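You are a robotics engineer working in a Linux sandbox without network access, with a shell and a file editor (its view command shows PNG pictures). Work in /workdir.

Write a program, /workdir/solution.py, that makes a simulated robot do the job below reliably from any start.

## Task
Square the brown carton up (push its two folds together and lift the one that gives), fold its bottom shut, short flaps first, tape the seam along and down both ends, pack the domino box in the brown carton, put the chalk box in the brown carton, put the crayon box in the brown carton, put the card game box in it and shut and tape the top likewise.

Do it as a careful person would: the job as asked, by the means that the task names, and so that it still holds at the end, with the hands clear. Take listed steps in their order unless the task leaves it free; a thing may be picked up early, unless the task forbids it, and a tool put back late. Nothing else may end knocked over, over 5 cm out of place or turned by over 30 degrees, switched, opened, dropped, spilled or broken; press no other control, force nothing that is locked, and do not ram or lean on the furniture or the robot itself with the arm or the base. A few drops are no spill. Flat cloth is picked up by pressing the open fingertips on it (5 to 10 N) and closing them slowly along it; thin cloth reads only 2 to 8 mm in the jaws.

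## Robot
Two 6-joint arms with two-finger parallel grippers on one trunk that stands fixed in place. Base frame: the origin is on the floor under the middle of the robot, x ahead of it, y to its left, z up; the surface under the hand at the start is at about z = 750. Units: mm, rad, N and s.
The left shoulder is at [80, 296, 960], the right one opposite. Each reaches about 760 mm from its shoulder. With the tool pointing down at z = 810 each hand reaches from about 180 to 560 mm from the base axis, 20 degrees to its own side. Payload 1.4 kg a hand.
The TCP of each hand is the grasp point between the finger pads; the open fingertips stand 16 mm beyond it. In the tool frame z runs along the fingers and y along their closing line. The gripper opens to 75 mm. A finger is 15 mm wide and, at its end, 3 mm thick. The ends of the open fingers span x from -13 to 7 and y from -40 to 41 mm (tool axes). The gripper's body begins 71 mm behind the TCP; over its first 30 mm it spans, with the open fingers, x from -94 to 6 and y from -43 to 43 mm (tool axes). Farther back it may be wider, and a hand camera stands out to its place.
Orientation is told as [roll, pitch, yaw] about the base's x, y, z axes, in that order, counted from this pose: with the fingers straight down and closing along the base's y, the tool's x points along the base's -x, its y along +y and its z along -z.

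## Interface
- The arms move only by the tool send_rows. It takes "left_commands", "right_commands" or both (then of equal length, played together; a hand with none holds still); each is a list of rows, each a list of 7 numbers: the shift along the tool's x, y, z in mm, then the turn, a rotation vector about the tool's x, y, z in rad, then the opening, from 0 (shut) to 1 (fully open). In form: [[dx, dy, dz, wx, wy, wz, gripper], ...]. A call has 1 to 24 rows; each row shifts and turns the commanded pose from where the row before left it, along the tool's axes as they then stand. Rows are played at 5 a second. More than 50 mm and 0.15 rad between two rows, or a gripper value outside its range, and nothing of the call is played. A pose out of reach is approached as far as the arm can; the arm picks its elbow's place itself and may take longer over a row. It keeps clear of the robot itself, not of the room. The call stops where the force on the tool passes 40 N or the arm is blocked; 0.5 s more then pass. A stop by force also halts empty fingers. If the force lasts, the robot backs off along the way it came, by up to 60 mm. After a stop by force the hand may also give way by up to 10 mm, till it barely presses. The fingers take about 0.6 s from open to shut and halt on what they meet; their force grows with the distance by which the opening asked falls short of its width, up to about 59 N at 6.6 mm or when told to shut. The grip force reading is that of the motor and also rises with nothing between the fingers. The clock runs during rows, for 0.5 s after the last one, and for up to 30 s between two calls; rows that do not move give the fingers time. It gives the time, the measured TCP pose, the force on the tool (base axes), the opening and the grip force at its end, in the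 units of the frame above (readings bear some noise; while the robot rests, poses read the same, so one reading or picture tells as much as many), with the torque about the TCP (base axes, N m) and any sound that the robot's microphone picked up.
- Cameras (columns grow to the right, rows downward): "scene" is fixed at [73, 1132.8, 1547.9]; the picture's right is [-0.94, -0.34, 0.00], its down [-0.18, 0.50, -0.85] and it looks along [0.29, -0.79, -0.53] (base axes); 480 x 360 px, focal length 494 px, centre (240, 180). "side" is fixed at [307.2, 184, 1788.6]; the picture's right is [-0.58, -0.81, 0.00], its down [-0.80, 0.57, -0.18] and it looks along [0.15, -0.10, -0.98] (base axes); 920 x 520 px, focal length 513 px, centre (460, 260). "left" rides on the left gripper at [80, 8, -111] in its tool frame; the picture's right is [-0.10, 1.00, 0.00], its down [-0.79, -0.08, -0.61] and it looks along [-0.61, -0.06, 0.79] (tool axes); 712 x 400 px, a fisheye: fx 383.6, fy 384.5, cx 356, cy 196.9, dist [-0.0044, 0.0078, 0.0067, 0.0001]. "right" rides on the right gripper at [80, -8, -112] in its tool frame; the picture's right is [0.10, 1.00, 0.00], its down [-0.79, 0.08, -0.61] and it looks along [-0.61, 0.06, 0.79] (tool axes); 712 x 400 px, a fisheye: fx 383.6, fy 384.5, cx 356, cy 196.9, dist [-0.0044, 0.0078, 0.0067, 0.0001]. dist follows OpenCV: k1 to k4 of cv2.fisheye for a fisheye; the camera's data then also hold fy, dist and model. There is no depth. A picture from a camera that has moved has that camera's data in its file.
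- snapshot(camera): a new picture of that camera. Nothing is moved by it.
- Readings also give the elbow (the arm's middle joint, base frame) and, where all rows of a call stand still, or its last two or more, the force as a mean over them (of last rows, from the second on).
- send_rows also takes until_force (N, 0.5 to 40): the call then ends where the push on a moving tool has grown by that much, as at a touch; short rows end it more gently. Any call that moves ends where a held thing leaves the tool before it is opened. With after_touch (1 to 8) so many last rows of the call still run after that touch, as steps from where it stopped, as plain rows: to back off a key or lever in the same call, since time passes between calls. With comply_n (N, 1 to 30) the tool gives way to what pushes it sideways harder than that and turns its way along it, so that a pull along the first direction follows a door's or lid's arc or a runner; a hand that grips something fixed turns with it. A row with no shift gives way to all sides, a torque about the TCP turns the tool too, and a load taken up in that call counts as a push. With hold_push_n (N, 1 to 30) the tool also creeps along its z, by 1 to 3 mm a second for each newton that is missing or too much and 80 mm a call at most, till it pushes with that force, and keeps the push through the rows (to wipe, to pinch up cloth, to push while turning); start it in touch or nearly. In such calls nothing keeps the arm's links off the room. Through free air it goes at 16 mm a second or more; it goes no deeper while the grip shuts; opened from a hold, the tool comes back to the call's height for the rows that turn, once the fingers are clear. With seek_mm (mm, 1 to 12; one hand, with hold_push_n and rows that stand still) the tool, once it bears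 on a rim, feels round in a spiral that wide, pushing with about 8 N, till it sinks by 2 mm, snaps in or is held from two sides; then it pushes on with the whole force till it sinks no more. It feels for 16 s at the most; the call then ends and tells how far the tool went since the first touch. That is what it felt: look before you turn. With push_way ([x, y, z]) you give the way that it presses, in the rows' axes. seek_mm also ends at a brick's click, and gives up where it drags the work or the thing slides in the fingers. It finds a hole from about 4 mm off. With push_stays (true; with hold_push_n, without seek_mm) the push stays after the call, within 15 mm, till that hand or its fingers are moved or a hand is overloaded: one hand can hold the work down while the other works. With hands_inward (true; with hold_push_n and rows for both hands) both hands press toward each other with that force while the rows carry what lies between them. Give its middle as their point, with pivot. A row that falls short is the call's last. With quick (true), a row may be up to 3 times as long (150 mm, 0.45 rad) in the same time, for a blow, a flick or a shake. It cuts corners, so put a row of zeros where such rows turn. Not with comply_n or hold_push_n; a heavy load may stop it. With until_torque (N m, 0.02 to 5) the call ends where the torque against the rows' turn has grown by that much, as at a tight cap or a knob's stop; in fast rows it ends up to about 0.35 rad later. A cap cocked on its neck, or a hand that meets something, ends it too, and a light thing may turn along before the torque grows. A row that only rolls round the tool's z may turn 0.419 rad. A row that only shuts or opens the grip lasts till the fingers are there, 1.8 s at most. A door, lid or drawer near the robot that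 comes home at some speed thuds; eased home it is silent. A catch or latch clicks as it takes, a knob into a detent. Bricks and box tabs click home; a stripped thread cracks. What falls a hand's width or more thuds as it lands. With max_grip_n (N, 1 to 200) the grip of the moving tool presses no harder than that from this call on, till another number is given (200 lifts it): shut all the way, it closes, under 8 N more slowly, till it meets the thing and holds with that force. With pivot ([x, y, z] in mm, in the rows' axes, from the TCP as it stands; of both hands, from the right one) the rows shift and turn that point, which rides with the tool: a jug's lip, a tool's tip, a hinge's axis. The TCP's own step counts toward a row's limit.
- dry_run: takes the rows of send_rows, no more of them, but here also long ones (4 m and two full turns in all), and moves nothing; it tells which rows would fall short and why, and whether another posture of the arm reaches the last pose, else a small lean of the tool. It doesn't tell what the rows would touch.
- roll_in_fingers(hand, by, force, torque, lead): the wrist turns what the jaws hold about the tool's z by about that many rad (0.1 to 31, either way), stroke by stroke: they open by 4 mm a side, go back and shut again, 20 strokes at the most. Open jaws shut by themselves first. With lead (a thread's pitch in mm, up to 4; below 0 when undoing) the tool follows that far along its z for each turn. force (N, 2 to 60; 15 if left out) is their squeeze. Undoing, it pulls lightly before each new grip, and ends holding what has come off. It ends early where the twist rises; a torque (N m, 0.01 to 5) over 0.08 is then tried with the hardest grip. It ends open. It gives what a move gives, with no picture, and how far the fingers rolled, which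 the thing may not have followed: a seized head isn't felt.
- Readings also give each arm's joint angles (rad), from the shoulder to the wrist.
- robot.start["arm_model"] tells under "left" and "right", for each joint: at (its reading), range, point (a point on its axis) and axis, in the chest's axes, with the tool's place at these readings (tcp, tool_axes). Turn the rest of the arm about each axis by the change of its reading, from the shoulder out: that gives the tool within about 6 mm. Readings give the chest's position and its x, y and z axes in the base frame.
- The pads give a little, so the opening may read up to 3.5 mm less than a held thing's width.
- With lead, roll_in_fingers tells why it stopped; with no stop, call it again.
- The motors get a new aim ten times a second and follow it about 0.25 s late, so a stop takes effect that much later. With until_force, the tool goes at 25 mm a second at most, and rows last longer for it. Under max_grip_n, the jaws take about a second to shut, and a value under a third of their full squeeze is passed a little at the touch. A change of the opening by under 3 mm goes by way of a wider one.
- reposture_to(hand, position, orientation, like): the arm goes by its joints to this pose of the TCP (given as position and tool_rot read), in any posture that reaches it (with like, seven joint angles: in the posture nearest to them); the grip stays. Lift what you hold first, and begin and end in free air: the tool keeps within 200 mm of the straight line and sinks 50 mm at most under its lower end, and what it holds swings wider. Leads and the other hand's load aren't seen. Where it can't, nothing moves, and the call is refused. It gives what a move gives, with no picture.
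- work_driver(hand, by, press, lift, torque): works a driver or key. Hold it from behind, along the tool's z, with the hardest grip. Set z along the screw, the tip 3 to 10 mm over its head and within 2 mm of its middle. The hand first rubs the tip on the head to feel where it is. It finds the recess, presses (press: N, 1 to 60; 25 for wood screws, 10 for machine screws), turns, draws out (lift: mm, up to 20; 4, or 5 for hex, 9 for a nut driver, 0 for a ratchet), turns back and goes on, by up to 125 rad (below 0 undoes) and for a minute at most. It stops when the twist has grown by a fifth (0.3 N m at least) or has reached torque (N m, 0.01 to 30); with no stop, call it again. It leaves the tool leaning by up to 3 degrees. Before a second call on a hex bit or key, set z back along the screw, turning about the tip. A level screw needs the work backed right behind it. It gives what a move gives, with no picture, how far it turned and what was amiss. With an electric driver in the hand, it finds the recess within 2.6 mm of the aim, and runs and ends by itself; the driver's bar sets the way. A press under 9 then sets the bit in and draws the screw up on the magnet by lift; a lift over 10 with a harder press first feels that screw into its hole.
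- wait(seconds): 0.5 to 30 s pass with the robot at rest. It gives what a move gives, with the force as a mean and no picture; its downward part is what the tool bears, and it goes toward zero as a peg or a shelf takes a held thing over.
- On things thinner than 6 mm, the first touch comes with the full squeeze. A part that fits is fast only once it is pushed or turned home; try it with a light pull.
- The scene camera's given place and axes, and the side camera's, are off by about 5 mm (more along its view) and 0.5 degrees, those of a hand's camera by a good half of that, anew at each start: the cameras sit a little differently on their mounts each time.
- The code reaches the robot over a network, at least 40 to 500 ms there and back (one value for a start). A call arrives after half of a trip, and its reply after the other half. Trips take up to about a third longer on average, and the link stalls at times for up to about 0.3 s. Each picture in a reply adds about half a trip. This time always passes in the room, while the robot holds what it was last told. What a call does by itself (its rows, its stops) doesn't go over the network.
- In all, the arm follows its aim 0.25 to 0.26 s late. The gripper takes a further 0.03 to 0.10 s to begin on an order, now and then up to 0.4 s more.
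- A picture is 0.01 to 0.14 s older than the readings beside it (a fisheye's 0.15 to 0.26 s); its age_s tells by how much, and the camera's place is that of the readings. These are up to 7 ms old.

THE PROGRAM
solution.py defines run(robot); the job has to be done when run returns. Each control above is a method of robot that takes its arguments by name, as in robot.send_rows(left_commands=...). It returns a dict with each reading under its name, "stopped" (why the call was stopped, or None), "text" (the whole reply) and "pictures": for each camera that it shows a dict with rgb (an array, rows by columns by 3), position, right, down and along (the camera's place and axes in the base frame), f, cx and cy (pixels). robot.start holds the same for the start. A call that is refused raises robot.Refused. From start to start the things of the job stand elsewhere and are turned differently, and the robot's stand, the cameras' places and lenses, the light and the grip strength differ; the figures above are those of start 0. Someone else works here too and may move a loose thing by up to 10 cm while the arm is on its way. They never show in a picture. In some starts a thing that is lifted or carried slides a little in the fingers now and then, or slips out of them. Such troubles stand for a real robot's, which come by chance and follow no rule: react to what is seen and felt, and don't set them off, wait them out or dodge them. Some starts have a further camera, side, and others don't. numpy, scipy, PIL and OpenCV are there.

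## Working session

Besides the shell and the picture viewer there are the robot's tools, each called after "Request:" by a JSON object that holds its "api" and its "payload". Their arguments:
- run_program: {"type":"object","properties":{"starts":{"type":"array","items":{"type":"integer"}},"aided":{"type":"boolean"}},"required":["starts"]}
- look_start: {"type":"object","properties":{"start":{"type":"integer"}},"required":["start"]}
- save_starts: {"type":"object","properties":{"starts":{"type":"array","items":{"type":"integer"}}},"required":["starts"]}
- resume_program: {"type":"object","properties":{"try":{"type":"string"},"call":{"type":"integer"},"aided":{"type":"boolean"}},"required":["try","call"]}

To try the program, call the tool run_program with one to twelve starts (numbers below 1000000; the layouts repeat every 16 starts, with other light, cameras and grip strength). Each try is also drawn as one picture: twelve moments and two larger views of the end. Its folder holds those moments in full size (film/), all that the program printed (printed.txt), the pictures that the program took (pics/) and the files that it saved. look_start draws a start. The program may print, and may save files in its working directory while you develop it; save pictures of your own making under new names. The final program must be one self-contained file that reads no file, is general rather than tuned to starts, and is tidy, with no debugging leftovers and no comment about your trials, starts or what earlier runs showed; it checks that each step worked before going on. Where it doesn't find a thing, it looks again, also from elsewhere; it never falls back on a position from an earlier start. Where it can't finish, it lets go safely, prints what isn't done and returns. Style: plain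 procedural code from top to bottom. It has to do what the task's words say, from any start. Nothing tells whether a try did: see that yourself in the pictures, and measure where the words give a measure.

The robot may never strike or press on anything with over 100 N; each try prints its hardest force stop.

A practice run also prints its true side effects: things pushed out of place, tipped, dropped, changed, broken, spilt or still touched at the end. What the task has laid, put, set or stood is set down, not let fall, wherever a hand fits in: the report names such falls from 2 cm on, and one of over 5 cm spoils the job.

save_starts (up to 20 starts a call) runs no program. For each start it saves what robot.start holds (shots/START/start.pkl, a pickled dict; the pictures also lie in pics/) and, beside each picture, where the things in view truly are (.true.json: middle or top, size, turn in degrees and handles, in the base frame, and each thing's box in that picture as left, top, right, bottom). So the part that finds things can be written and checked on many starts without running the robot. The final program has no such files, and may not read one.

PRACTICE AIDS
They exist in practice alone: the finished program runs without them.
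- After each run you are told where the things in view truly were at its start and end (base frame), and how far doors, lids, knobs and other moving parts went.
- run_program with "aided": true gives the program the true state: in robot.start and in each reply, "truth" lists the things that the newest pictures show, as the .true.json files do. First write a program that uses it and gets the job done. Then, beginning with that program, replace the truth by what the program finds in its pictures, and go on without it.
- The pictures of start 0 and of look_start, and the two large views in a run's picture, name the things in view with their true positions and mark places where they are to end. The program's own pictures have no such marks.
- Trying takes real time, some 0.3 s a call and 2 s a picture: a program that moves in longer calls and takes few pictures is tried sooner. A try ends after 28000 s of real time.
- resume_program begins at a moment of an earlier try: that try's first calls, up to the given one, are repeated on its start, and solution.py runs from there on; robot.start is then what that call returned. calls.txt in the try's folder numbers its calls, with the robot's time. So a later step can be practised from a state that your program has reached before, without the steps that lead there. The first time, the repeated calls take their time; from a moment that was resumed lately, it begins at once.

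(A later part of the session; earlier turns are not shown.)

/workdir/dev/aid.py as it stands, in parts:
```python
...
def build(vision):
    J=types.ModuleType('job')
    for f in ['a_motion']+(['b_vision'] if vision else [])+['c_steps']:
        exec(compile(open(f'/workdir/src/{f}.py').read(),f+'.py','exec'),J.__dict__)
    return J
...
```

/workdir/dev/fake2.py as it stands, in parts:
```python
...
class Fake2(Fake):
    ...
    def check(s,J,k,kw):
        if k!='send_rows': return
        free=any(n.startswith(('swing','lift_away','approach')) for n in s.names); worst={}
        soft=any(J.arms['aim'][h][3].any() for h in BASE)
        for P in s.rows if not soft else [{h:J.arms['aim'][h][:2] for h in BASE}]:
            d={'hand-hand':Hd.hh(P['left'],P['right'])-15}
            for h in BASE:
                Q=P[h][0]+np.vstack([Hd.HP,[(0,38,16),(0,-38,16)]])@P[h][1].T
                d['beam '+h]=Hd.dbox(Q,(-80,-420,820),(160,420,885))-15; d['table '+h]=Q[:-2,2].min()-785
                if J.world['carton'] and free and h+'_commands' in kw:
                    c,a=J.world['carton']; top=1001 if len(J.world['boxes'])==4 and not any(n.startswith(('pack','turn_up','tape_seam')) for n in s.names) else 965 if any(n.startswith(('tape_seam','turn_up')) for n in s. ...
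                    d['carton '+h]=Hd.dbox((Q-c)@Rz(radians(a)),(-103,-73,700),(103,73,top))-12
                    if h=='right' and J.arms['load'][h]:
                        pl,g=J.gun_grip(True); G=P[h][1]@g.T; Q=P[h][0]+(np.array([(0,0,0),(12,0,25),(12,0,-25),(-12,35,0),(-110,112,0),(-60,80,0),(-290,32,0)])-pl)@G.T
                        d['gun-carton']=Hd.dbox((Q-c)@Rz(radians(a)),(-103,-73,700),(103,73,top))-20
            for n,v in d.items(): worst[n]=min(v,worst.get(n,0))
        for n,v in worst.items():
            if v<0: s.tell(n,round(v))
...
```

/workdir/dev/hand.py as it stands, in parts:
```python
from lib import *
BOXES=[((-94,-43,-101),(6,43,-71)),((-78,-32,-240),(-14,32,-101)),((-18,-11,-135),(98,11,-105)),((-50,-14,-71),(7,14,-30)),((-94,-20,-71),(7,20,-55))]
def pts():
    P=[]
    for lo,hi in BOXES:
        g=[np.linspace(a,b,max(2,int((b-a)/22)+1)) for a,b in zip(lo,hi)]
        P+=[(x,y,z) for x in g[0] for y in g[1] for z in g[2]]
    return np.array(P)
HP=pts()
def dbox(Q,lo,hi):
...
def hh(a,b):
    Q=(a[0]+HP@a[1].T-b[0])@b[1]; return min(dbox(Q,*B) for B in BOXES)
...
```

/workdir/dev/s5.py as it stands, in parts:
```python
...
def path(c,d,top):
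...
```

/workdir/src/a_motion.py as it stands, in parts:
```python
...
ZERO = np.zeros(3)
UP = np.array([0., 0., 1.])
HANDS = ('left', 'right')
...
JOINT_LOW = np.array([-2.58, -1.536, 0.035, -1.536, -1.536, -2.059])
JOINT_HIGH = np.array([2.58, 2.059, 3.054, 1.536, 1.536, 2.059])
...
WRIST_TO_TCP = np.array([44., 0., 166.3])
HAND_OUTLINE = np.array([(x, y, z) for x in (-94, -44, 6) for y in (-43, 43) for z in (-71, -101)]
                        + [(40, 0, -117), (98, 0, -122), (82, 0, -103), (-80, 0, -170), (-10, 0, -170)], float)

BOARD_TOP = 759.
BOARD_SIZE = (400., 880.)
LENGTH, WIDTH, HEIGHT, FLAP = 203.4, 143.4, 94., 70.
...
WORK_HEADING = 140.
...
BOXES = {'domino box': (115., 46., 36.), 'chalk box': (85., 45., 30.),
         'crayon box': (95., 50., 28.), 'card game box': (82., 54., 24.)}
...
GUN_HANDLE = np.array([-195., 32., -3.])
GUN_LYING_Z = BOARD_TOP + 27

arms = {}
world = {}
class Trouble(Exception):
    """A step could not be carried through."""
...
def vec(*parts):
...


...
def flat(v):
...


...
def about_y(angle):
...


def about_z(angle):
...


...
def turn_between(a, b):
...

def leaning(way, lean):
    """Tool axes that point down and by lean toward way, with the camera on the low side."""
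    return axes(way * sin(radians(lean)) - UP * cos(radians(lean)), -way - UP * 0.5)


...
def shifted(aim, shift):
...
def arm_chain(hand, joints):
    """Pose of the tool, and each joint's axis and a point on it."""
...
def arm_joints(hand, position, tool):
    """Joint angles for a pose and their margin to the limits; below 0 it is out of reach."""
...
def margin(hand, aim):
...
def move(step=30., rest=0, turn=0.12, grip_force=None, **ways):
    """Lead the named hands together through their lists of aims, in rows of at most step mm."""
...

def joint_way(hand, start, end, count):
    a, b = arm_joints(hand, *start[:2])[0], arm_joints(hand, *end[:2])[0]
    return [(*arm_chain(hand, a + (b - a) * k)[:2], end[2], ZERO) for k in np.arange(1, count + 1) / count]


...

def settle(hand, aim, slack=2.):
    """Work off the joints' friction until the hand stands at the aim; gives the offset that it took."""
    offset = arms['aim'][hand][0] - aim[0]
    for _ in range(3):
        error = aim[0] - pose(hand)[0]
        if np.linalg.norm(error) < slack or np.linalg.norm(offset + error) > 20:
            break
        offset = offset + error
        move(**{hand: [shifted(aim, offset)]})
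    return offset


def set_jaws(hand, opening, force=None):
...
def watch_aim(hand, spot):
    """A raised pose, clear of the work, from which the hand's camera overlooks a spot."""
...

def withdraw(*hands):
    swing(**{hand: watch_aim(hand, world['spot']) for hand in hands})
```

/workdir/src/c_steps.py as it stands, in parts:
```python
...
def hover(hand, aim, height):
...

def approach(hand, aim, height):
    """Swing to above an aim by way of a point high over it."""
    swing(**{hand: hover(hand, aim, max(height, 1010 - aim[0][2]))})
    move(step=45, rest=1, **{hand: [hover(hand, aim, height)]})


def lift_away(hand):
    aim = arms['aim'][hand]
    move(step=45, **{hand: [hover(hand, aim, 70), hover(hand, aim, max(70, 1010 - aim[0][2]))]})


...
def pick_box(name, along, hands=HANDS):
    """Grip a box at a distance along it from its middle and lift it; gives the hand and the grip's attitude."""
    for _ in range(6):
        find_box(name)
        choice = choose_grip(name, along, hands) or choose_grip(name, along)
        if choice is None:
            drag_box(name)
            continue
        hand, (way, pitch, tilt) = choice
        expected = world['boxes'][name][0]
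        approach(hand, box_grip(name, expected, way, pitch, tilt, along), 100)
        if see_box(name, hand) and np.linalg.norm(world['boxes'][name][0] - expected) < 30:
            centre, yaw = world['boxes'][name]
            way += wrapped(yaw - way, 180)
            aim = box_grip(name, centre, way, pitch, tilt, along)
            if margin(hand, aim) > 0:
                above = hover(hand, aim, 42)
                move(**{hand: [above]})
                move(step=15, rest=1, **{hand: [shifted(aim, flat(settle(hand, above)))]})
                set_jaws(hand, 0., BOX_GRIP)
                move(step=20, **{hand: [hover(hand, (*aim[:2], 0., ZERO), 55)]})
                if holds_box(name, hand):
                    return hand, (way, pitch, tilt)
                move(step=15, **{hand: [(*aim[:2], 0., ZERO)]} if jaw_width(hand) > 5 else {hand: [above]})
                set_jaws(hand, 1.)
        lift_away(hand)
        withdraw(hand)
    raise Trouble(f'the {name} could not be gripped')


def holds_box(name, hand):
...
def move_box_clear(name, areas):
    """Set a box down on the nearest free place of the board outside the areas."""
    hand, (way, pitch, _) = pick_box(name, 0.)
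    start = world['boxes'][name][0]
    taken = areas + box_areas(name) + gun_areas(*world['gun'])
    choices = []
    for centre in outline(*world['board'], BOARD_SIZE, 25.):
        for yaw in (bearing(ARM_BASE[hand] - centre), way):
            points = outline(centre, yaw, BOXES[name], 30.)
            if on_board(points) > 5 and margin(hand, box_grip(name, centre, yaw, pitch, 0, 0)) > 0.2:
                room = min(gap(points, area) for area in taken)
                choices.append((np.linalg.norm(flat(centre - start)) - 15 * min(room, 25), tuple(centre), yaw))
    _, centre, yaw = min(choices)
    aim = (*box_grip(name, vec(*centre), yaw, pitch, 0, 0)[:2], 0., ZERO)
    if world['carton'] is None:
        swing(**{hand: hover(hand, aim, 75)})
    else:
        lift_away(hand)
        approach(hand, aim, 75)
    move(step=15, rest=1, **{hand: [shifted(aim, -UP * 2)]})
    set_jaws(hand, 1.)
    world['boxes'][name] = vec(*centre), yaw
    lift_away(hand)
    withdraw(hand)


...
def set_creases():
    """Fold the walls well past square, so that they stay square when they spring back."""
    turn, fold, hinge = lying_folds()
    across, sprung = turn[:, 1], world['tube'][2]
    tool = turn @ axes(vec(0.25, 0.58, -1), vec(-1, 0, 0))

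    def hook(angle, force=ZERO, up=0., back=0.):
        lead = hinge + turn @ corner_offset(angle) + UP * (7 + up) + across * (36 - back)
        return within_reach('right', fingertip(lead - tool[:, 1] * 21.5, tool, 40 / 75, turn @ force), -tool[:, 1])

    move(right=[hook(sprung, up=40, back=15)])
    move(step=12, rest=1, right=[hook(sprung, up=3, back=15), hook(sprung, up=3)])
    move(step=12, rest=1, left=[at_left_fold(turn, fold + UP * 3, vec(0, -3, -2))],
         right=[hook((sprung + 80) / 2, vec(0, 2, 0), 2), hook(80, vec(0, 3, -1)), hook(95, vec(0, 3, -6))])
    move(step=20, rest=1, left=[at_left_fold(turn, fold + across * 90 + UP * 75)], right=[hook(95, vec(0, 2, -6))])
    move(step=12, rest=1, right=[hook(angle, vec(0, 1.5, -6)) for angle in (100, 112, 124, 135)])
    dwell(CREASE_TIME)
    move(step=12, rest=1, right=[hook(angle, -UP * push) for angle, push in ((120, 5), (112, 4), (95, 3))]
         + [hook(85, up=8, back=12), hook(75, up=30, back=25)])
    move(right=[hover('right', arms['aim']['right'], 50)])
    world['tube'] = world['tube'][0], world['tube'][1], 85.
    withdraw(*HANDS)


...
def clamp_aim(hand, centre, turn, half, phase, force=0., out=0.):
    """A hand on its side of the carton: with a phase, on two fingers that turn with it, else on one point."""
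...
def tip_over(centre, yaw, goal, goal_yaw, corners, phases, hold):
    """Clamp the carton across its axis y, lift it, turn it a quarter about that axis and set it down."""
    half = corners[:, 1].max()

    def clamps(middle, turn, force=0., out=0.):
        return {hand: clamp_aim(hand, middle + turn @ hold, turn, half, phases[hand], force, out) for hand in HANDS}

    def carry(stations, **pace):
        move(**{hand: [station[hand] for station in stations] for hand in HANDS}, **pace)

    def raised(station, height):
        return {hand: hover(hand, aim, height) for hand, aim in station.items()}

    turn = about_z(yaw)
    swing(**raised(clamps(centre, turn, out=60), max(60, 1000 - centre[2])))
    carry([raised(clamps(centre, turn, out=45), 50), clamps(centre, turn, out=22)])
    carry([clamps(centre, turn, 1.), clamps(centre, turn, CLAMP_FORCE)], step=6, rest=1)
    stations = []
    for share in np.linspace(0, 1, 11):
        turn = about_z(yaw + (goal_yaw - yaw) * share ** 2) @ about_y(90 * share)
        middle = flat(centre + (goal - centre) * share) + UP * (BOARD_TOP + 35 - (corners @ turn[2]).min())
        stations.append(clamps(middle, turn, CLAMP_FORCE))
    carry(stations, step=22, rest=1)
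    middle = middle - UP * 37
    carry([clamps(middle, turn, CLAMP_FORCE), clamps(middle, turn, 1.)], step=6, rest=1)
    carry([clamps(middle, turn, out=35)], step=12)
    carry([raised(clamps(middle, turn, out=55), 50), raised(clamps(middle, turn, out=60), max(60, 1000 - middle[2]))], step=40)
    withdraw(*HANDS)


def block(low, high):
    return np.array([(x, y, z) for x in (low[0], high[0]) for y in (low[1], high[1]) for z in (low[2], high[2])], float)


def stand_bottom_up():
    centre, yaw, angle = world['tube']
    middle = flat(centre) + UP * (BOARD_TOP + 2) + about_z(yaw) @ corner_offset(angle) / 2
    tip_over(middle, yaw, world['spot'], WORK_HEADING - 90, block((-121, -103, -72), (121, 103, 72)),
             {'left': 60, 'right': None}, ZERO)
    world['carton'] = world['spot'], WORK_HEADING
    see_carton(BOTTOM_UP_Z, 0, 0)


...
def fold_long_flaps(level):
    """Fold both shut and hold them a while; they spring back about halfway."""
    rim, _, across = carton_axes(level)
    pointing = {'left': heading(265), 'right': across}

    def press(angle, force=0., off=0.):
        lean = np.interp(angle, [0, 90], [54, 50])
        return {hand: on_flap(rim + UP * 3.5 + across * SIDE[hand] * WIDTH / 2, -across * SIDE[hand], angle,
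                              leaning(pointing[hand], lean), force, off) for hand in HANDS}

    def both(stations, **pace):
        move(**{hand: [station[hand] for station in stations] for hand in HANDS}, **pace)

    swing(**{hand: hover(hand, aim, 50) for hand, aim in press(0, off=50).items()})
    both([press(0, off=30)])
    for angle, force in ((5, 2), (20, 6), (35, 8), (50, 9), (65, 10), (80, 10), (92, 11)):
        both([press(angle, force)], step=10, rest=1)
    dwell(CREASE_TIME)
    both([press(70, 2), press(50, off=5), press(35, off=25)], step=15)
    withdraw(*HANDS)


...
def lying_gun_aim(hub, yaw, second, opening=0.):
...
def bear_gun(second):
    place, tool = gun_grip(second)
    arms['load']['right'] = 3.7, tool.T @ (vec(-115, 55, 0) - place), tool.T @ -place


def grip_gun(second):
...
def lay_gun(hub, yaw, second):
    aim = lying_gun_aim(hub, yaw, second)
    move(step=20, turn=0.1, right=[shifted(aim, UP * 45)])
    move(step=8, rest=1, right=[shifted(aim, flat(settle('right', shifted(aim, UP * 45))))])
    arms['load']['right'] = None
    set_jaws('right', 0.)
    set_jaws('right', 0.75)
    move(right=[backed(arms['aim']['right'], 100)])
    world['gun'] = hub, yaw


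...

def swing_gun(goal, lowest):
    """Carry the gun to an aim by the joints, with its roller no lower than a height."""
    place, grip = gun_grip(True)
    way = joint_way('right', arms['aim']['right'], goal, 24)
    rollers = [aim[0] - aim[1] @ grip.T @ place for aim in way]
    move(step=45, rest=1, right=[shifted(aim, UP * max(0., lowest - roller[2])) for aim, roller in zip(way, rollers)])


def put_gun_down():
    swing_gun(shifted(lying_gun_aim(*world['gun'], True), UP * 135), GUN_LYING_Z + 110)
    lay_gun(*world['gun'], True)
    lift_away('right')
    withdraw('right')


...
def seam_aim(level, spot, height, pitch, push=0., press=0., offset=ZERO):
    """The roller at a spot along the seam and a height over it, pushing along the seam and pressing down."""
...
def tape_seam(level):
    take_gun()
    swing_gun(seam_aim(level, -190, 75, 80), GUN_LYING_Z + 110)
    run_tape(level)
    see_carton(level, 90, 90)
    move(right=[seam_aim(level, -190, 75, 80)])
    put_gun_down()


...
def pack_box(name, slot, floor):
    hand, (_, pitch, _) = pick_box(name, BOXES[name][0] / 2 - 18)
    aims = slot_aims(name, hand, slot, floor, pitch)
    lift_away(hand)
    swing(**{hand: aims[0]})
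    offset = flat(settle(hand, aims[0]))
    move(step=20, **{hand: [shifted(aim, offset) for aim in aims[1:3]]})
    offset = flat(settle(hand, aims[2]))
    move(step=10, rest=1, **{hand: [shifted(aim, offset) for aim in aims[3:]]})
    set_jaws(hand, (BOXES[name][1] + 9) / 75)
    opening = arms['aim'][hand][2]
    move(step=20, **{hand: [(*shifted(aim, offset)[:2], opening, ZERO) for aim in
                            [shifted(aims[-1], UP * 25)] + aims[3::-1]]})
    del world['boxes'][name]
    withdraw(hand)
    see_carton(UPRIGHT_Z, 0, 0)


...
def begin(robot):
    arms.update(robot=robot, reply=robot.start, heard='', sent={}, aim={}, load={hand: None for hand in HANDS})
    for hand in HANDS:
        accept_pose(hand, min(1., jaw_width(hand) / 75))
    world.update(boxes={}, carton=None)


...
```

```bash
cd /workdir; cat dev/cam.py dev/mont.py dev/crop.py; cat dev/steps.py | head -120; ls runs | tail -5
```

```text
from kin import *
import cv2, json
from PIL import Image
class Cam:
    def __init__(s,d):
        s.p=np.array(d['position'],float); M=np.column_stack([d['right'],d['down'],d['along']]).astype(float)
        u,_,v=np.linalg.svd(M); s.R=u@v
        s.f=d['f']; s.fy=d.get('fy',d['f']); s.c=V(d['cx'],d['cy']); s.k=np.array(d['dist']) if d.get('model')=='fisheye' else None
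        s.rgb=d.get('rgb')
    def proj(s,P):
        Q=(np.atleast_2d(P)-s.p)@s.R
        if s.k is None: xy=Q[:,:2]/Q[:,2:3]
        else:
            r=np.hypot(Q[:,0],Q[:,1])+1e-9; t=np.arctan2(r,Q[:,2]); t2=t*t
            xy=Q[:,:2]*(t*(1+t2*(s.k[0]+t2*(s.k[1]+t2*(s.k[2]+t2*s.k[3]))))/r)[:,None]
        return xy*[s.f,s.fy]+s.c-0.5
    def ray(s,uv):
        xy=(np.atleast_2d(uv)+0.5-s.c)/[s.f,s.fy]
        if s.k is None: d=np.column_stack([xy,np.ones(len(xy))])
        else:
            r=np.hypot(*xy.T)+1e-9; t=r.copy()
            for _ in range(8):
                t2=t*t; t=r/(1+t2*(s.k[0]+t2*(s.k[1]+t2*(s.k[2]+t2*s.k[3]))))
            d=np.column_stack([xy*(np.sin(t)/r)[:,None],np.cos(t)])
        d=d@s.R.T
        return d/np.linalg.norm(d,axis=1,keepdims=True)
    def hit(s,uv,z):
        d=s.ray(uv); return s.p+d*((z-s.p[2])/d[:,2])[:,None]
def load(path):
    d=json.load(open(path[:-4]+'.json')) if __import__('os').path.exists(path[:-4]+'.json') else json.load(open(__import__('os').path.dirname(path)+'/000_'+path[:-4].split('_')[-1]+'.json'))
    d['rgb']=np.array(Image.open(path).convert('RGB')); return Cam(d)
def box_edges(c,size,yaw):
    R=Rz(radians(yaw)); P=np.array([[x,y,z] for x in(-.5,.5) for y in(-.5,.5) for z in(-.5,.5)])*size@R.T+c
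    return [(P[i],P[j]) for i in range(8) for j in range(i) if bin(i^j).count('1')==1]
def draw(img,cam,edges,col=(255,0,255),S=1):
    for a,b in edges:
        uv=(cam.proj(np.linspace(a,b,20))+0.5)*S-0.5
        if np.abs(uv).max()<5000: cv2.polylines(img,[np.round(uv*16).astype(np.int32)],False,col,1,cv2.LINE_AA,4)
def ortho(cam,z,x0,x1,y0,y1,res=1.0):
    xs=np.arange(x1,x0,-res); ys=np.arange(y1,y0,-res)
    X,Y=np.meshgrid(xs,ys,indexing='ij'); uv=cam.proj(np.column_stack([X.ravel(),Y.ravel(),np.full(X.size,z)])).reshape(*X.shape,2).astype(np.float32)
    return cv2.remap(cam.rgb,uv[...,0],uv[...,1],cv2.INTER_CUBIC)
import sys
from PIL import Image, ImageDraw
def mont(files,out,cols=2,scale=1.0):
    ims=[Image.open(f).convert('RGB') for f in files]
    ims=[i.resize((int(i.width*scale),int(i.height*scale)),Image.LANCZOS) for i in ims]
    w=max(i.width for i in ims);h=max(i.height for i in ims)
    W=Image.new('RGB',(w*cols,h*((len(ims)+cols-1)//cols)))
    for k,i in enumerate(ims):
        ImageDraw.Draw(i).text((4,4),files[k].split('/')[-1],fill=(255,255,0))
        W.paste(i,((k%cols)*w,(k//cols)*h))
    W.save(out)
if __name__=='__main__':
    mont(sys.argv[4:],sys.argv[1],int(sys.argv[2]),float(sys.argv[3]))
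import sys,glob
from PIL import Image
# crop.py x0 y0 x1 y1 scale files...
x0,y0,x1,y1=map(int,sys.argv[1:5]); s=float(sys.argv[5]); fs=sys.argv[6:]
w,h=int((x1-x0)*s),int((y1-y0)*s); n=max(1,min(len(fs),1900//w))
o=Image.new('RGB',(w*n,h*((len(fs)+n-1)//n)))
for i,f in enumerate(fs): o.paste(Image.open(f).convert('RGB').crop((x0,y0,x1,y1)).resize((w,h),Image.LANCZOS),(w*(i%n),h*(i//n)))
o.save('/workdir/v/a.png')
from lib import *
BZ=759.
def flat_pose(b):
    t=b.truth['brown carton inside']; Rc=Rz(radians(t['yaw']+90)); c=np.array(t['top'])+Rc@V(45,-70,0); c[2]=BZ
    return c,Rc
def both(b,l,r,**kw):
    return b.play({'left':l,'right':r},**kw)
def jboth(b,l,r,**kw):
    n=max(len(b.jpath('left',*l)),len(b.jpath('right',*r)))
    return b.play({'left':b.jpath('left',*l,n=n),'right':b.jpath('right',*r,n=n)},step=45,ang=0.145,**kw)
def arc(t): return V(0,-140*cos(radians(t)),140*sin(radians(t)))
def open_up(b,c,Rc,shift,push=30,lt=39,rt=6):
    ey=Rc[:,1]; A=c+ey*170; B=c-ey*30
    Rl=Rc@frame((0,-sin(radians(lt)),-cos(radians(lt))),x=(-1,0,0))
    Rr=lambda k:Rc@frame((0.05+0.35*k,np.tan(radians(rt)),-1),x=(-1,0,0))
    L=lambda p,F=Z:(tip(Rl,p),Rl,0,Rc@np.array(F,float)); Rt=lambda p,k=0,F=Z:(tip(Rr(k),p),Rr(k),0,Rc@np.array(F,float))
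    C=B+Rc@arc(0)
    jboth(b,L(A+ey*18+UP*70)[:3],Rt(C-ey*18+UP*70)[:3],quiet=True)
    both(b,[L(A+ey*18+UP*12)],[Rt(C-ey*18+UP*12)],step=20,quiet=True)
    both(b,[L(A+ey*18-UP*4)],[Rt(C-ey*18-UP*3)],step=4,quiet=True)
    both(b,[L(A+ey*2+UP*3,(0,-3,-2))],[Rt(C-ey*2+UP*4,0,(0,3,0))],step=6,hold=1)
    pl=b.pose('left')[0]-L(A+UP*3)[0]; pr=b.pose('right')[0]-Rt(C+UP*4)[0]
    A=A+ey*(pl@ey); B=B+ey*(pr@ey); C=B+Rc@arc(0)
    both(b,[L(A+UP*3,(0,-push,-2))],[Rt(C+UP*4,0,(0,push,0))],step=12,hold=1); b.state()
    l=[];r=[]
    for th,f in ((3,push),(9,push),(15,min(push,22)),(22,min(push,16)),(30,11),(45,7),(60,5),(75,4),(90,3)):
        d=unit(V(0,200,0)-arc(th)); s=ey*shift*max(0,th-22)/68
        l.append(L(A+s+UP*3,(0,-f*d[1],-2))); r.append(Rt(B+s+Rc@arc(th)+UP*(4-th/8),min(1,th/70),f*d))
        if th in(3,9,22,90):
            both(b,l,r,step=8 if th<10 else 14,hold=1,quiet=th!=9); b.state(); l=[];r=[]
    A=A+s;B=B+s
    both(b,[L(A+UP*3,(0,0,-2))]*4,[Rt(B+Rc@arc(th)-UP*8-ey*e,1) for th,e in((70,0),(50,5),(35,15),(25,30))],step=16,hold=1,quiet=True); b.state()
    b.mem.update(A=A,B=B,Rc=Rc)
def over_fold(b,most):
    A,B,Rc=b.mem['A'],b.mem['B'],b.mem['Rc']; ey=Rc[:,1]
    R=Rc@frame((0.25,0.58,-1),x=(-1,0,0)); w=40
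    def Rt(th,F=Z,up=0,back=0):
        lead=B+Rc@arc(th)+UP*(7+up)+ey*(36-back)
        return (tip(R,lead-R[:,1]*(w/2+1.5)),R,w/75,Rc@np.array(F,float))
    pl,Rl=b.des['left'][:2]; L=lambda f,out=0:(pl+ey*out+UP*out*0.8,Rl,0,Rc@V(0,-f,-2*(out==0)))
    th0=b.T()['brown carton left wall']['now']
    b.play({'right':[(b.des['right'][0]+UP*70,),Rt(th0,up=40,back=15)]},quiet=True)
    b.play({'right':[Rt(th0,up=3,back=15),Rt(th0,up=3)]},step=12,hold=1); b.state()
    both(b,[L(2),L(3),L(3)],[Rt((th0+80)/2,(0,2,0),2),Rt(80,(0,3,-1)),Rt(95,(0,3,-6))],step=12,hold=1); b.state()
    both(b,[L(0,90)],[Rt(95,(0,2,-6))],step=20,hold=1); b.state()
    for m in most:
        b.play({'right':[Rt(th,(0,1.5,-6)) for th in np.linspace(100,m,4)]},step=12,hold=1); b.state()
        b.play({'right':[Rt(th,(0,0,-f)) for th,f in ((m-15,5),((m+90)/2,4),(95,3))]+[Rt(85,up=8,back=12),Rt(70,up=25,back=25)]},step=12,hold=2); b.state()
        if m!=most[-1]:
            b.play({'right':[Rt(80,up=8,back=25),Rt(80,(0,2,-5),back=10),Rt(95,(0,3,-7))]},step=12,hold=1); b.state()
def clamp(c,Rc,half,h,F=0,al=40,ph=30,w=45,cam=1):
    s=1 if h=='left' else -1
    z=V(sin(radians(al)),-s*cos(radians(al)),0); x=V(-cos(radians(al)),-s*sin(radians(al)),0)*cam
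    R=Rc@Ry(radians(ph))@frame(z,x=x)
    return (c+Rc@V(0,s*half,0)-R[:,2]*16-R[:,0]*4*cam,R,w/75,Rc@V(0,-s*F,0))
def tip_over(b,c,Rc,size,hold,to,F=6):
    """c centre, size (along x, y, z) as it stands, hold: grip point from the centre; to: (x,y) of the centre after"""
    half=size[1]/2
    def P(c,R,out=0,F=0,up=0): return [clamp(c+R@hold+UP*up,R,half+out,h,F) for h in BASE]
    def mv(way,**kw): return both(b,[w[0] for w in way],[w[1] for w in way],**kw)
    jboth(b,*[w[:3] for w in P(c,Rc,45,up=50)],quiet=True)
    mv([P(c,Rc,20)],step=20,quiet=True)
    mv([P(c,Rc,0,1),P(c,Rc,0,F)],step=6,hold=1); b.state()
    way=[]
    for k in np.linspace(0,1,11):
        R=slerp(Rc,np.eye(3),k)@Ry(k*pi/2); cc=c+(V(*to,0)-c)*k; cc[2]=BZ+12+np.abs(R[2])@size/2
        way.append(P(cc,R,0,F))
    mv(way[:6],step=25,hold=1,quiet=True); b.state()
    mv(way[6:],step=25,hold=1); b.state()
    cc=cc-UP*14
    mv([P(cc,R,0,F),P(cc,R,0,1)],step=5,hold=1); b.state()
    mv([P(cc,R,40)],step=12,hold=1,quiet=True); b.state()
    mv([P(cc,R,90,up=40)],quiet=True)
def parts(b):
    for k,t in b.T().items():
        if k.startswith('brown carton') and ('wall' in k or k in('brown carton','brown carton inside')): print('      ',k[12:],t.get('centre'),t.get('top'),t.get('yaw'),t.get('tilt'))
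def cpose(b):
    """true centre and axes (bottom->top, right->left, front->back) of the carton"""
    T=b.T(); g=lambda n:np.array(T['brown carton '+n]['centre']) if 'brown carton '+n in T else None
    P=[];Q=[]; w=[T['brown carton '+k]['now'] for k in('left wall','right wall') if 'brown carton '+k in T]+[180-T['brown carton back wall']['now'] for _ in[0] if 'brown carton back wall' in T]
    if not w: return None
    th=radians(w[0]); e=V(0,-cos(th),sin(th))
    M={'left wall':V(0,101.7,0),'right wall':V(0,-101.7,0),'back wall':e*70+UP*1.7}
    for k,p in list(M.items())+[('front wall',-e*70-UP*1.7)]:
        if k in M and g(k) is not None: P.append(p);Q.append(g(k))
        for end,s in(('bottom',-1),('top',1)):
            n=k[:-4]+end+' flap'
            if g(n) is not None:
                a=radians(T['brown carton '+n]['now']); nrm={'l':-np.cross(V(1,0,0),-e),'r':np.cross(V(1,0,0),-e),'b':-UP,'f':UP}[k[0]]
                P.append(p+V(s*((47 if k[0] in 'lr' else 50.5)+35.5*cos(a)),0,0)+nrm*35.5*sin(a));Q.append(g(n))
    if 'brown carton' in T: P.append(-e*70-UP*1.7);Q.append(np.array(T['brown carton']['centre']))
    P=np.array(P);Q=np.array(Q)
    if len(P)<3: return None
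    R=Rot.align_vectors(Q-Q.mean(0),P-P.mean(0))[0].as_matrix()
    return Q.mean(0)-R@P.mean(0),R,w[0]
def crep(b,c=None,R=None):
    o=cpose(b)
    if o is None: print('     carton ?'); return
    s=f'     carton {o[0].round(0)} th {o[2]:.0f}'
    s+=f' err {(o[0]-c).round(0)} {np.degrees(Rot.from_matrix(o[1]@R.T).as_rotvec()).round(0)}' if c is not None else f' top {o[1][:,0].round(2)} long {degrees(atan2(o[1][1,1],o[1][0,1])):.0f}'
    T=b.T(); g=lambda n:(f"{T['brown carton '+n]['now']:.0f}" if 'brown carton '+n in T else '?')
    print(s,'bot',*[g(k+' bottom flap') for k in('left','right','front','back')],'top',*[g(k+' top flap') for k in('left','right','front','back')],flush=True)
def standing(b):
    """centre (z: hinge of the upper short flaps), long axis to the left, direction of the short walls (away from robot)"""
    c,R,th=cpose(b); e=unit(R[:,1]*V(1,1,0)); w=R@V(0,-cos(radians(th)),sin(radians(th)))
    if e[1]<0: e=-e
    w=unit(w*V(1,1,0)); w=w if np.cross(w,e)[2]>0 else -w
    return c+UP*47,e,w
def on_short(c,e,w,h,phi,lean,r=50,off=0,F=0):
    s=1 if h=='left' else -1; n=-s*np.cross(UP,w); a=radians(phi)
    nrm=-n*cos(a)+UP*sin(a)
    p=c+s*e*101.7+(UP*cos(a)+n*sin(a))*r+nrm*(2+off)
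    R=frame(n*sin(radians(lean))-UP*cos(radians(lean)),x=-n-UP*0.5)
    return (p-R[:,2]*16+R[:,0]*np.interp(phi,[30,80],[10,-4]),R,0,-nrm*F)
def mv2(b,way,**kw): return both(b,[w[0] for w in way],[w[1] for w in way],**kw)
def on_long(c,e,w,h,phi,lean=50,r=52,off=0,F=0,g=0):
    s=1 if h=='left' else -1; n=-s*np.cross(e,UP); a=radians(phi)
    nrm=-n*cos(a)+UP*sin(a)
    p=c+UP*3.5+s*w*71.7+(UP*cos(a)+n*sin(a))*r+nrm*(3+off)
    R=frame(-s*e*sin(radians(lean))-UP*cos(radians(lean)),x=s*e-UP)
030_start14
031_start14
032_start14
033_start14
034_start14
```

```bash
cd /workdir/dev; python3 fake2.py 14 2>&1 | tail -50; ls ../runs/034_start14 ../runs/034_start14/film; cat kin.py | head -30; cat fake.py
```

```text
step 0 call 0 t 0.0 
step 1 call 1 t 1.8 
   FAKE table left ['open_tube:228', 'square_up:281'] -3
step 2 call 21 t 55.2 
   FAKE beam left ['tip_over:324', 'stand_bottom_up:337'] -8
   FAKE beam left ['tip_over:325', 'stand_bottom_up:337'] -27
   FAKE beam left ['tip_over:326', 'stand_bottom_up:337'] -11
step 3 call 29 t 80.4 
   FAKE hand-hand ['fold_short_flaps:391', 'fold_flaps:428'] -11
   FAKE hand-hand ['fold_long_flaps:421', 'fold_flaps:430'] -5
   FAKE carton left ['withdraw:311', 'fold_long_flaps:424'] -17
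   FAKE carton right ['withdraw:311', 'fold_long_flaps:424'] -16
step 4 call 59 t 160.8 
   FAKE gun-carton ['swing_gun:534', 'tape_seam:618'] -10
   FAKE gun-carton ['swing_gun:534', 'put_gun_down:538'] -10
step 5 call 128 t 330.2 
    try: aid.make()(r)
         ~~~~~~~~~~^^^
  File "/workdir/dev/aid.py", line 105, in run
    if i<(steps_ or len(J.STEPS)): J.STEPS[i]()
                                   ~~~~~~~~~~^^
  File "c_steps.py", line 346, in turn_upright
  File "c_steps.py", line 314, in tip_over
  File "a_motion.py", line 276, in swing
job.Trouble: the right hand cannot reach

== start 14 time 330 calls 124
../runs/034_start14:
calls.txt
film
film.png
log.pkl
pics
printed.txt
solution.py

../runs/034_start14/film:
00_234s.png
01_234s.png
02_234s.png
03_247s.png
04_254s.png
05_270s.png
06_270s.png
07_270s.png
08_285s.png
09_292s.png
10_292s.png
11_293s.png
import numpy as np
from scipy.spatial.transform import Rotation as Rot
from math import sin, cos, atan2, acos, asin, hypot, pi, radians, degrees
R0=np.diag([-1.,1,-1])
def rpy(r,p,y): return Rot.from_euler('xyz',[r,p,y]).as_matrix()@R0
def Rx(a): return np.array([[1,0,0],[0,cos(a),-sin(a)],[0,sin(a),cos(a)]])
def Ry(a): return np.array([[cos(a),0,sin(a)],[0,1,0],[-sin(a),0,cos(a)]])
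def Rz(a): return np.array([[cos(a),-sin(a),0],[sin(a),cos(a),0],[0,0,1]])
def V(*a): return np.array(a,float)
def unit(v): v=np.asarray(v,float); return v/np.linalg.norm(v)
def frame(z,x=None,y=None):
    z=unit(z)
    if x is not None:
        x=unit(np.asarray(x,float)-z*np.dot(x,z)); y=np.cross(z,x)
    else:
        y=unit(np.asarray(y,float)-z*np.dot(y,z)); x=np.cross(y,z)
    return np.column_stack([x,y,z])
BASE={'left':V(60,300,960),'right':V(60,-300,960)}
LO=V(-2.58,-1.536,0.035,-1.536,-1.536,-2.059); HI=V(2.58,2.059,3.054,1.536,1.536,2.059)
L1=264.;L2=hypot(245,60);OFF=atan2(60,245)
def own(h,q):
    s=-1 if h=='left' else 1
    return V(s*q[0],q[1],q[3],q[4],s*(q[5]-pi/2),s*q[6])
def theirs(h,t):
    s=-1 if h=='left' else 1
    return [s*t[0],t[1],0.0,t[2],t[3],s*t[4]+pi/2,s*t[5]]
def fk(h,t,pts=False):
    A=Rz(t[0]); s=BASE[h]+A@V(20,0,0)
    A2=A@Ry(t[1]); e=s+A2@V(0,0,264)
    A3=A2@Ry(t[2]); w=e+A3@V(-60,0,245)
"""dry run of solution.py against an ideal robot, from a logged state"""
import sys,pickle,runpy,os
sys.path.insert(0,'/workdir/dev')
from kin import *
class Fake:
    def __init__(s,start,cmd=None):
        s.start=start; s.P={h:(np.array(start[h+'_position']),rpy(*start[h+'_tool_rot'])) for h in BASE} if cmd is None else dict(cmd); s.t=0
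    def rep(s):
        r=dict(s.start); r['stopped']=None; r['text']=''; r['clock']=round(s.t,1)
        for h in BASE:
            p,R=s.P[h]; r[h+'_position']=list(p); r[h+'_tool_rot']=list(Rot.from_matrix(R@R0.T).as_euler('xyz')); t,m=ik(h,p,R)
            if t is not None: r[h+'_joint angles']=theirs(h,t)
        r['pictures']={c:{} for c in('left','right','scene','side')}
        return r
    def send_rows(s,left_commands=None,right_commands=None,**k):
        for h,rows in(('left',left_commands),('right',right_commands)):
            for w in rows or []:
                p,R=s.P[h]; s.P[h]=(p+R@w[:3],R@Rot.from_rotvec(w[3:6]).as_matrix())
                assert np.linalg.norm(w[:3])<=50 and np.linalg.norm(w[3:6])<=0.15,w
                m=ik(h,*s.P[h])[1]
                if m<0: print('FAKE out of reach',h,round(m,2),s.P[h][0].round(0))
        s.t+=0.7+0.2*len(left_commands or right_commands); return s.rep()
    def snapshot(s,camera): return s.rep()
    def wait(s,seconds): return s.rep()
if __name__=='__main__':
    os.makedirs('/tmp/fk',exist_ok=True); os.chdir('/tmp/fk')
    if len(sys.argv)>2:
        e=[x for x in pickle.load(open(f'/workdir/runs/{sys.argv[1]}/log.pkl','rb')) if x['n']<=int(sys.argv[2]) and 'left_position' in x][-1]; r=Fake(e,e['cmd'])
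    else:
        import json,glob
        st=pickle.load(open(f'/workdir/shots/{sys.argv[1]}/start.pkl','rb')); st['truth']=[t for f in glob.glob(f'/workdir/shots/{sys.argv[1]}/pics/*.true.json') for t in json.load(open(f))['things']]; r=Fake(st)
    runpy.run_path('/workdir/solution.py')['run'](r); print('time',r.t)
```

View /workdir/start0/pics/000_side.png

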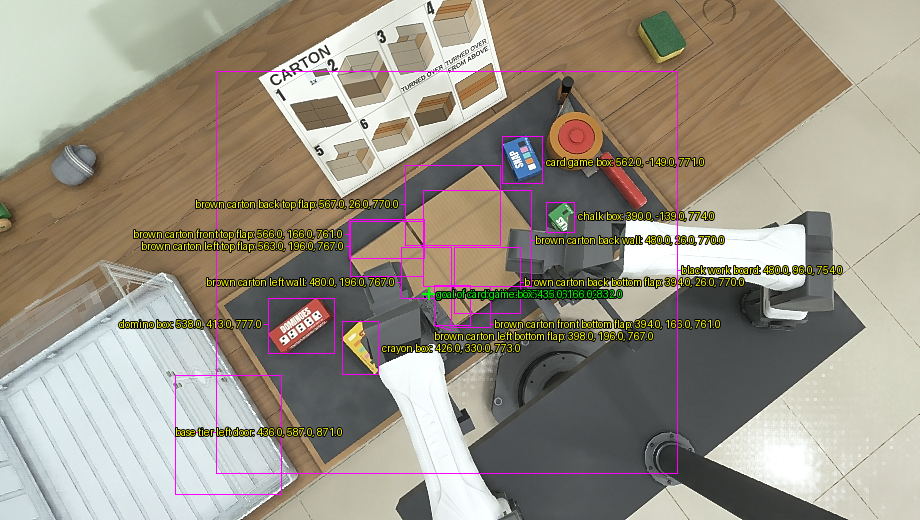

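```bash
cd /workdir; python3 - <<'EOF'
import re
a=open('src/a_motion.py').read()
a=a.replace('''HAND_OUTLINE = np.array([(x, y, z) for x in (-94, -44, 6) for y in (-43, 43) for z in (-71, -101)]
                        + [(40, 0, -117), (98, 0, -122), (82, 0, -103), (-80, 0, -170), (-10, 0, -170)], float)
''','''HAND_OUTLINE = np.array([(x, y, z) for x in (-94, -44, 6) for y in (-43, 43) for z in (-71, -101)]
                        + [(40, 0, -117), (98, 0, -122), (82, 0, -103), (-80, 0, -170), (-10, 0, -170),
                           (-44, 0, -235), (0, 40, 16), (0, -40, 16), (-20, 0, -30)], float)
BEAM = (np.array([40., 0., 0.]), 0., (240., 840.), 885.)
''')
i=a.index('def joint_way'); j=a.index('def settle')
a=a[:i]+'''def distance_to_block(points, centre, yaw, size, top):
    """How far each point lies outside an upright block; below 0 it is inside."""
    local = (points - flat(centre)) @ about_z(yaw)
    beyond = np.stack([abs(local[..., 0]) - size[0] / 2, abs(local[..., 1]) - size[1] / 2, local[..., 2] - top], -1)
    return np.linalg.norm(np.maximum(beyond, 0), axis=-1) + np.minimum(beyond.max(axis=-1), 0)


def hand_points(hand, position, tool):
    return position + np.vstack([HAND_OUTLINE, *arms['held'][hand]]) @ tool.T


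def curve(controls, shares):
    a, b, c, d = controls
    return [a * (1 - k) ** 3 + 3 * b * k * (1 - k) ** 2 + 3 * c * k * k * (1 - k) + d * k ** 3 for k in shares]


def free_way(hand, goal, other_way):
    """Control points, in joint angles, of a way to an aim that bows up or aside as far as the obstacles need."""
    a, d = arm_joints(hand, *arms['aim'][hand][:2])[0], arm_joints(hand, *goal[:2])[0]
    shares = np.linspace(0, 1, 16)
    other = HANDS[hand == 'left']
    others = np.array([hand_points(other, *arm_chain(other, joints)[:2]) for joints in curve(other_way, shares)])

    def cost(controls):
        way = curve(controls, shares)
        points = np.array([hand_points(hand, *arm_chain(hand, joints)[:2]) for joints in way])
        rooms = [distance_to_block(points, *obstacle).min(axis=1) for obstacle in (BEAM, world['bulk'])]
        rooms.append(points[..., 2].min(axis=1) - BOARD_TOP - 60)
        rooms.append(np.linalg.norm(points[:, :, None] - others[:, None], axis=3).min(axis=(1, 2)) - 40)
        return (np.maximum(0, 40 - np.array(rooms)) ** 2).sum() + 60 * np.linalg.norm(np.diff(way, axis=0), axis=1).sum()

    def options(joints, toward):
        plain = joints + (toward - joints) / 3
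        bows = [vec(turn, -rise, -rise * bend, rise * (1 + bend) * keep, 0, 0) for turn in (0, 0.4, -0.4)
                for rise, bend, keep in ((0, 0, 0), (0.4, 0, 1), (0.3, 1, 0.5), (0.7, 0.3, 0.7))]
        return [plain] + [np.clip(joints + bow, JOINT_LOW + 0.05, JOINT_HIGH - 0.05) for bow in bows[1:]]

    controls = [a, options(a, d)[0], options(d, a)[0], d]
    for _ in range(2):
        controls = min(([a, b, controls[2], d] for b in options(a, d)), key=cost)
        controls = min(([a, controls[1], c, d] for c in options(d, a)), key=cost)
    return controls


def swing(**goals):
    """Take the named hands to their aims by the joints, through free air."""
    ways = {}
    for hand in HANDS:
        goal = goals.get(hand, arms['aim'][hand])
        if hand in goals and margin(hand, goal) < 0:
            raise Trouble(f'the {hand} hand cannot reach')
        ways[hand] = np.linspace(arm_joints(hand, *arms['aim'][hand][:2])[0], arm_joints(hand, *goal[:2])[0], 4)
    fine = np.linspace(0, 1, 60)
    effort = 1e-6
    for hand, goal in goals.items():
        ways[hand] = free_way(hand, goal, ways[HANDS[hand == 'left']])
        poses = [arm_chain(hand, joints)[:2] for joints in curve(ways[hand], fine)]
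        effort = np.maximum(effort, [max(np.linalg.norm(b[0] - a[0]) / 42, np.linalg.norm(turn_between(a[1], b[1])) / 0.135)
                                     for a, b in zip(poses, poses[1:])])
    done = np.concatenate([[0], np.cumsum(effort)])
    shares = np.interp(np.linspace(0, done[-1], int(done[-1]) + 2)[1:], done, fine)
    move(step=48, turn=0.147, **{hand: [(*arm_chain(hand, joints)[:2], goal[2], ZERO) for joints in curve(ways[hand], shares)]
                                 for hand, goal in goals.items()})


'''+a[j:]
a=a.replace("def withdraw(*hands):\n    swing(**{hand: watch_aim(hand, world['spot']) for hand in hands})","def withdraw(*hands):\n    swing(**{hand: watch_aim(hand, world['spot']) for hand in hands})")
open('src/a_motion.py','w').write(a)

c=open('src/c_steps.py').read()
def rep(x,y,n=1):
    global c
    assert c.count(x)>=1,x
    if n==1: assert c.count(x)==1,(x,c.count(x))
    c=c.replace(x,y)
rep('''def approach(hand, aim, height):
    """Swing to above an aim by way of a point high over it."""
    swing(**{hand: hover(hand, aim, max(height, 1010 - aim[0][2]))})
    move(step=45, rest=1, **{hand: [hover(hand, aim, height)]})


def lift_away(hand):
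    aim = arms['aim'][hand]
    move(step=45, **{hand: [hover(hand, aim, 70), hover(hand, aim, max(70, 1010 - aim[0][2]))]})
''','''def approach(hand, aim, height):
    swing(**{hand: hover(hand, aim, height + 30)})
    move(rest=1, **{hand: [hover(hand, aim, height)]})


def lift_away(hand):
    move(step=40, **{hand: [hover(hand, arms['aim'][hand], 80)]})
''')
rep('''    if world['carton'] is None:
        swing(**{hand: hover(hand, aim, 75)})
    else:
        lift_away(hand)
        approach(hand, aim, 75)
''','''    approach(hand, aim, 60)
''')
rep('''                if holds_box(name, hand):
''','''                if holds_box(name, hand):
                    length, width, height = BOXES[name]
                    arms['held'][hand] = block((-along - length / 2, -width / 2, 0), (length / 2 - along, width / 2, height))
''')
rep('''    set_jaws(hand, 1.)
    world['boxes'][name] = vec(*centre), yaw
''','''    set_jaws(hand, 1.)
    arms['held'][hand] = []
    world['boxes'][name] = vec(*centre), yaw
''')
rep('''    opening = arms['aim'][hand][2]
    move(step=20''','''    opening = arms['aim'][hand][2]
    arms['held'][hand] = []
    move(step=20''')
rep('''    swing(**raised(clamps(centre, turn, out=60), max(60, 1000 - centre[2])))
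    carry([raised(clamps(centre, turn, out=45), 50), clamps(centre, turn, out=22)])
''','''    swing(**raised(clamps(centre, turn, out=40), 35))
    carry([clamps(centre, turn, out=20)])
''')
rep('''    carry([clamps(middle, turn, out=35)], step=12)
    carry([raised(clamps(middle, turn, out=55), 50), raised(clamps(middle, turn, out=60), max(60, 1000 - middle[2]))], step=40)
    withdraw(*HANDS)
''','''    carry([raised(clamps(middle, turn, out=15), 8), raised(clamps(middle, turn, out=35), 45)], step=12)
    world['carton'] = goal, goal_yaw + 90
    world['bulk'] = goal, goal_yaw, np.ptp(corners, axis=0)[:0:-1], BOARD_TOP + np.ptp(corners[:, 0])
    withdraw(*HANDS)
''')
c=c.replace("    world['carton'] = world['spot'], WORK_HEADING\n","")
i=c.index('def block('); j=c.index('def stand_bottom_up'); blk=c[i:j]; c=c[:i]+c[j:]
a=open('src/a_motion.py').read().replace('def leaning(',blk+'def leaning('); open('src/a_motion.py','w').write(a)
rep('''    world['tube'] = world['tube'][0], world['tube'][1], 85.
''','''    world['tube'] = world['tube'][0], world['tube'][1], 85.
    world['bulk'] = *world['tube'][:2], (242, 215), BOARD_TOP + 145
''')
i=c.index('def swing_gun'); j=c.index('def put_gun_down'); c=c[:i]+c[j:]
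rep("swing_gun(shifted(lying_gun_aim(*world['gun'], True), UP * 135), GUN_LYING_Z + 110)","swing(right=shifted(lying_gun_aim(*world['gun'], True), UP * 110))")
rep("swing_gun(seam_aim(level, -190, 75, 80), GUN_LYING_Z + 110)","swing(right=seam_aim(level, -160, 75, 80))")
rep("    move(right=[seam_aim(level, -190, 75, 80)])\n","")
rep('''    arms['load']['right'] = 3.7, tool.T @ (vec(-115, 55, 0) - place), tool.T @ -place
''','''    arms['load']['right'] = 3.7, tool.T @ (vec(-115, 55, 0) - place), tool.T @ -place
    arms['held']['right'] = (GUN_OUTLINE - place) @ tool
''')
rep('''    arms['load']['right'] = None
''','''    arms['load']['right'], arms['held']['right'] = None, []
''')
rep("load={hand: None for hand in HANDS})","load={hand: None for hand in HANDS},\n                held={hand: [] for hand in HANDS})")
rep("world.update(boxes={}, carton=None)","world.update(boxes={}, carton=None, bulk=BEAM)")
rep('''    both([press(70, 2), press(50, off=5), press(35, off=25)], step=15)
''','''    both([press(70, 2), press(50, off=5), press(35, off=25)], step=15)
    world['bulk'] = *world['carton'], (LENGTH, WIDTH), rim[2] + 50
''')
open('src/c_steps.py','w').write(c)
a=open('src/a_motion.py').read()
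a=a.replace("GUN_LYING_Z = BOARD_TOP + 27\n","""GUN_OUTLINE = np.array([(x, y, z) for x, y in ((12, 0), (-12, 35), (-60, 80), (-110, 112), (-110, 0), (-290, 32))
                        for z in (-25, 25)], float)
GUN_LYING_Z = BOARD_TOP + 27
""")
open('src/a_motion.py','w').write(a)
f=open('dev/fake2.py').read()
i=f.index("                if J.world['carton'] and free"); j=f.index("            for n,v in d.items()")
f=f[:i]+'''                if free and h+'_commands' in kw:
                    if len(J.arms['held'][h]): Q=np.vstack([Q,P[h][0]+J.arms['held'][h]@P[h][1].T])
                    d['carton '+h]=J.distance_to_block(Q,*J.world['bulk']).min()-20; d['low '+h]=Q[:,2].min()-805
'''+f[j:]
open('dev/fake2.py','w').write(f)
EOF
cd dev; time python3 fake2.py 14 2>&1 | tail -50
```

```text
step 0 call 0 t 0.0 
step 1 call 1 t 1.4 
   FAKE table left ['open_tube:225', 'square_up:279'] -3
step 2 call 21 t 54.6 
   FAKE beam left ['tip_over:322', 'stand_bottom_up:332'] -8
   FAKE beam left ['tip_over:323', 'stand_bottom_up:332'] -18
step 3 call 28 t 75.4 
   FAKE hand-hand ['fold_short_flaps:383', 'fold_flaps:421'] -11
   FAKE hand-hand ['fold_long_flaps:413', 'fold_flaps:423'] -5
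step 4 call 58 t 154.0 
step 5 call 123 t 300.0 
    try: aid.make()(r)
         ~~~~~~~~~~^^^
  File "/workdir/dev/aid.py", line 105, in run
    if i<(steps_ or len(J.STEPS)): J.STEPS[i]()
                                   ~~~~~~~~~~^^
  File "c_steps.py", line 340, in turn_upright
  File "c_steps.py", line 312, in tip_over
  File "a_motion.py", line 324, in swing
job.Trouble: the right hand cannot reach

== start 14 time 300 calls 119
real	0m2.420s
user	0m2.479s
sys	0m0.057s
```

```bash
cd /workdir/dev; cat > /tmp/t.py <<'EOF'
import sys; sys.path.insert(0,'/workdir/dev')
import aid, numpy as np, hand as Hd
J=aid.build(False); from math import *
V=J.vec
for spot in (V(378,-20,0),V(378,45,0),V(395,45,0)):
  for name,z0,z1,ph in (('a',880,862,{'left':None,'right':45}),):
    turn=J.about_z(50)
    for out,up in ((0,0),(20,0),(20,30),(30,30),(40,35),(20,60)):
        r=[]
        for sh in (0,.25,.5,.75,1):
            T=turn@J.about_y(90*sh); z=np.interp(sh,[0,.01,.4,.99,1],[z0,z0+35,940,z1+35,z1])
            a=J.clamp_aim('right',spot+J.UP*(z+up),T,103,45,0,out); j,m=J.arm_joints('right',*a[:2]); r.append(m)
        print(spot,out,up,np.round(np.array(r)*100))
    print(np.round(J.arm_joints('right',*J.clamp_aim('right',spot+J.UP*880,turn,103,45,0,0)[:2])[0]*100))
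EOF
python3 /tmp/t.py
```

```text
[378. -20.   0.] 0 0 [ -94.  -62.  -75.  -89. -122.]
[378. -20.   0.] 20 0 [-100.  -67.  -77.  -99. -132.]
[378. -20.   0.] 20 30 [-100.  -72.  -82. -106. -134.]
[378. -20.   0.] 30 30 [-103.  -73.  -82. -111. -139.]
[378. -20.   0.] 40 35 [-105.  -74.  -83. -117. -145.]
[378. -20.   0.] 20 60 [-100.  -77.  -86. -114. -138.]
[  14.   89.  125.  148. -107. -300.]
[378.  45.   0.] 0 0 [ -64.  -49.  -66. -109. -146.]
[378.  45.   0.] 20 0 [ -72.  -52.  -73. -117. -155.]
[378.  45.   0.] 20 30 [ -72.  -58.  -82. -124. -158.]
[378.  45.   0.] 30 30 [ -76.  -59.  -87. -129. -162.]
[378.  45.   0.] 40 35 [ -79.  -61.  -93. -135. -167.]
[378.  45.   0.] 20 60 [ -72.  -63.  -92. -132. -161.]
[  28.   86.  128.  122. -112. -270.]
[395.  45.   0.] 0 0 [ -66.  -49.  -78. -123. -162.]
[395.  45.   0.] 20 0 [ -74.  -53.  -87. -132. -171.]
[395.  45.   0.] 20 30 [ -74.  -58.  -96. -139. -173.]
[395.  45.   0.] 30 30 [ -78.  -59. -101. -144. -178.]
[395.  45.   0.] 40 35 [ -81.  -61. -108. -150. -184.]
[395.  45.   0.] 20 60 [ -74.  -63. -106. -147. -177.]
[  27.   94.  113.  130. -112. -272.]
```

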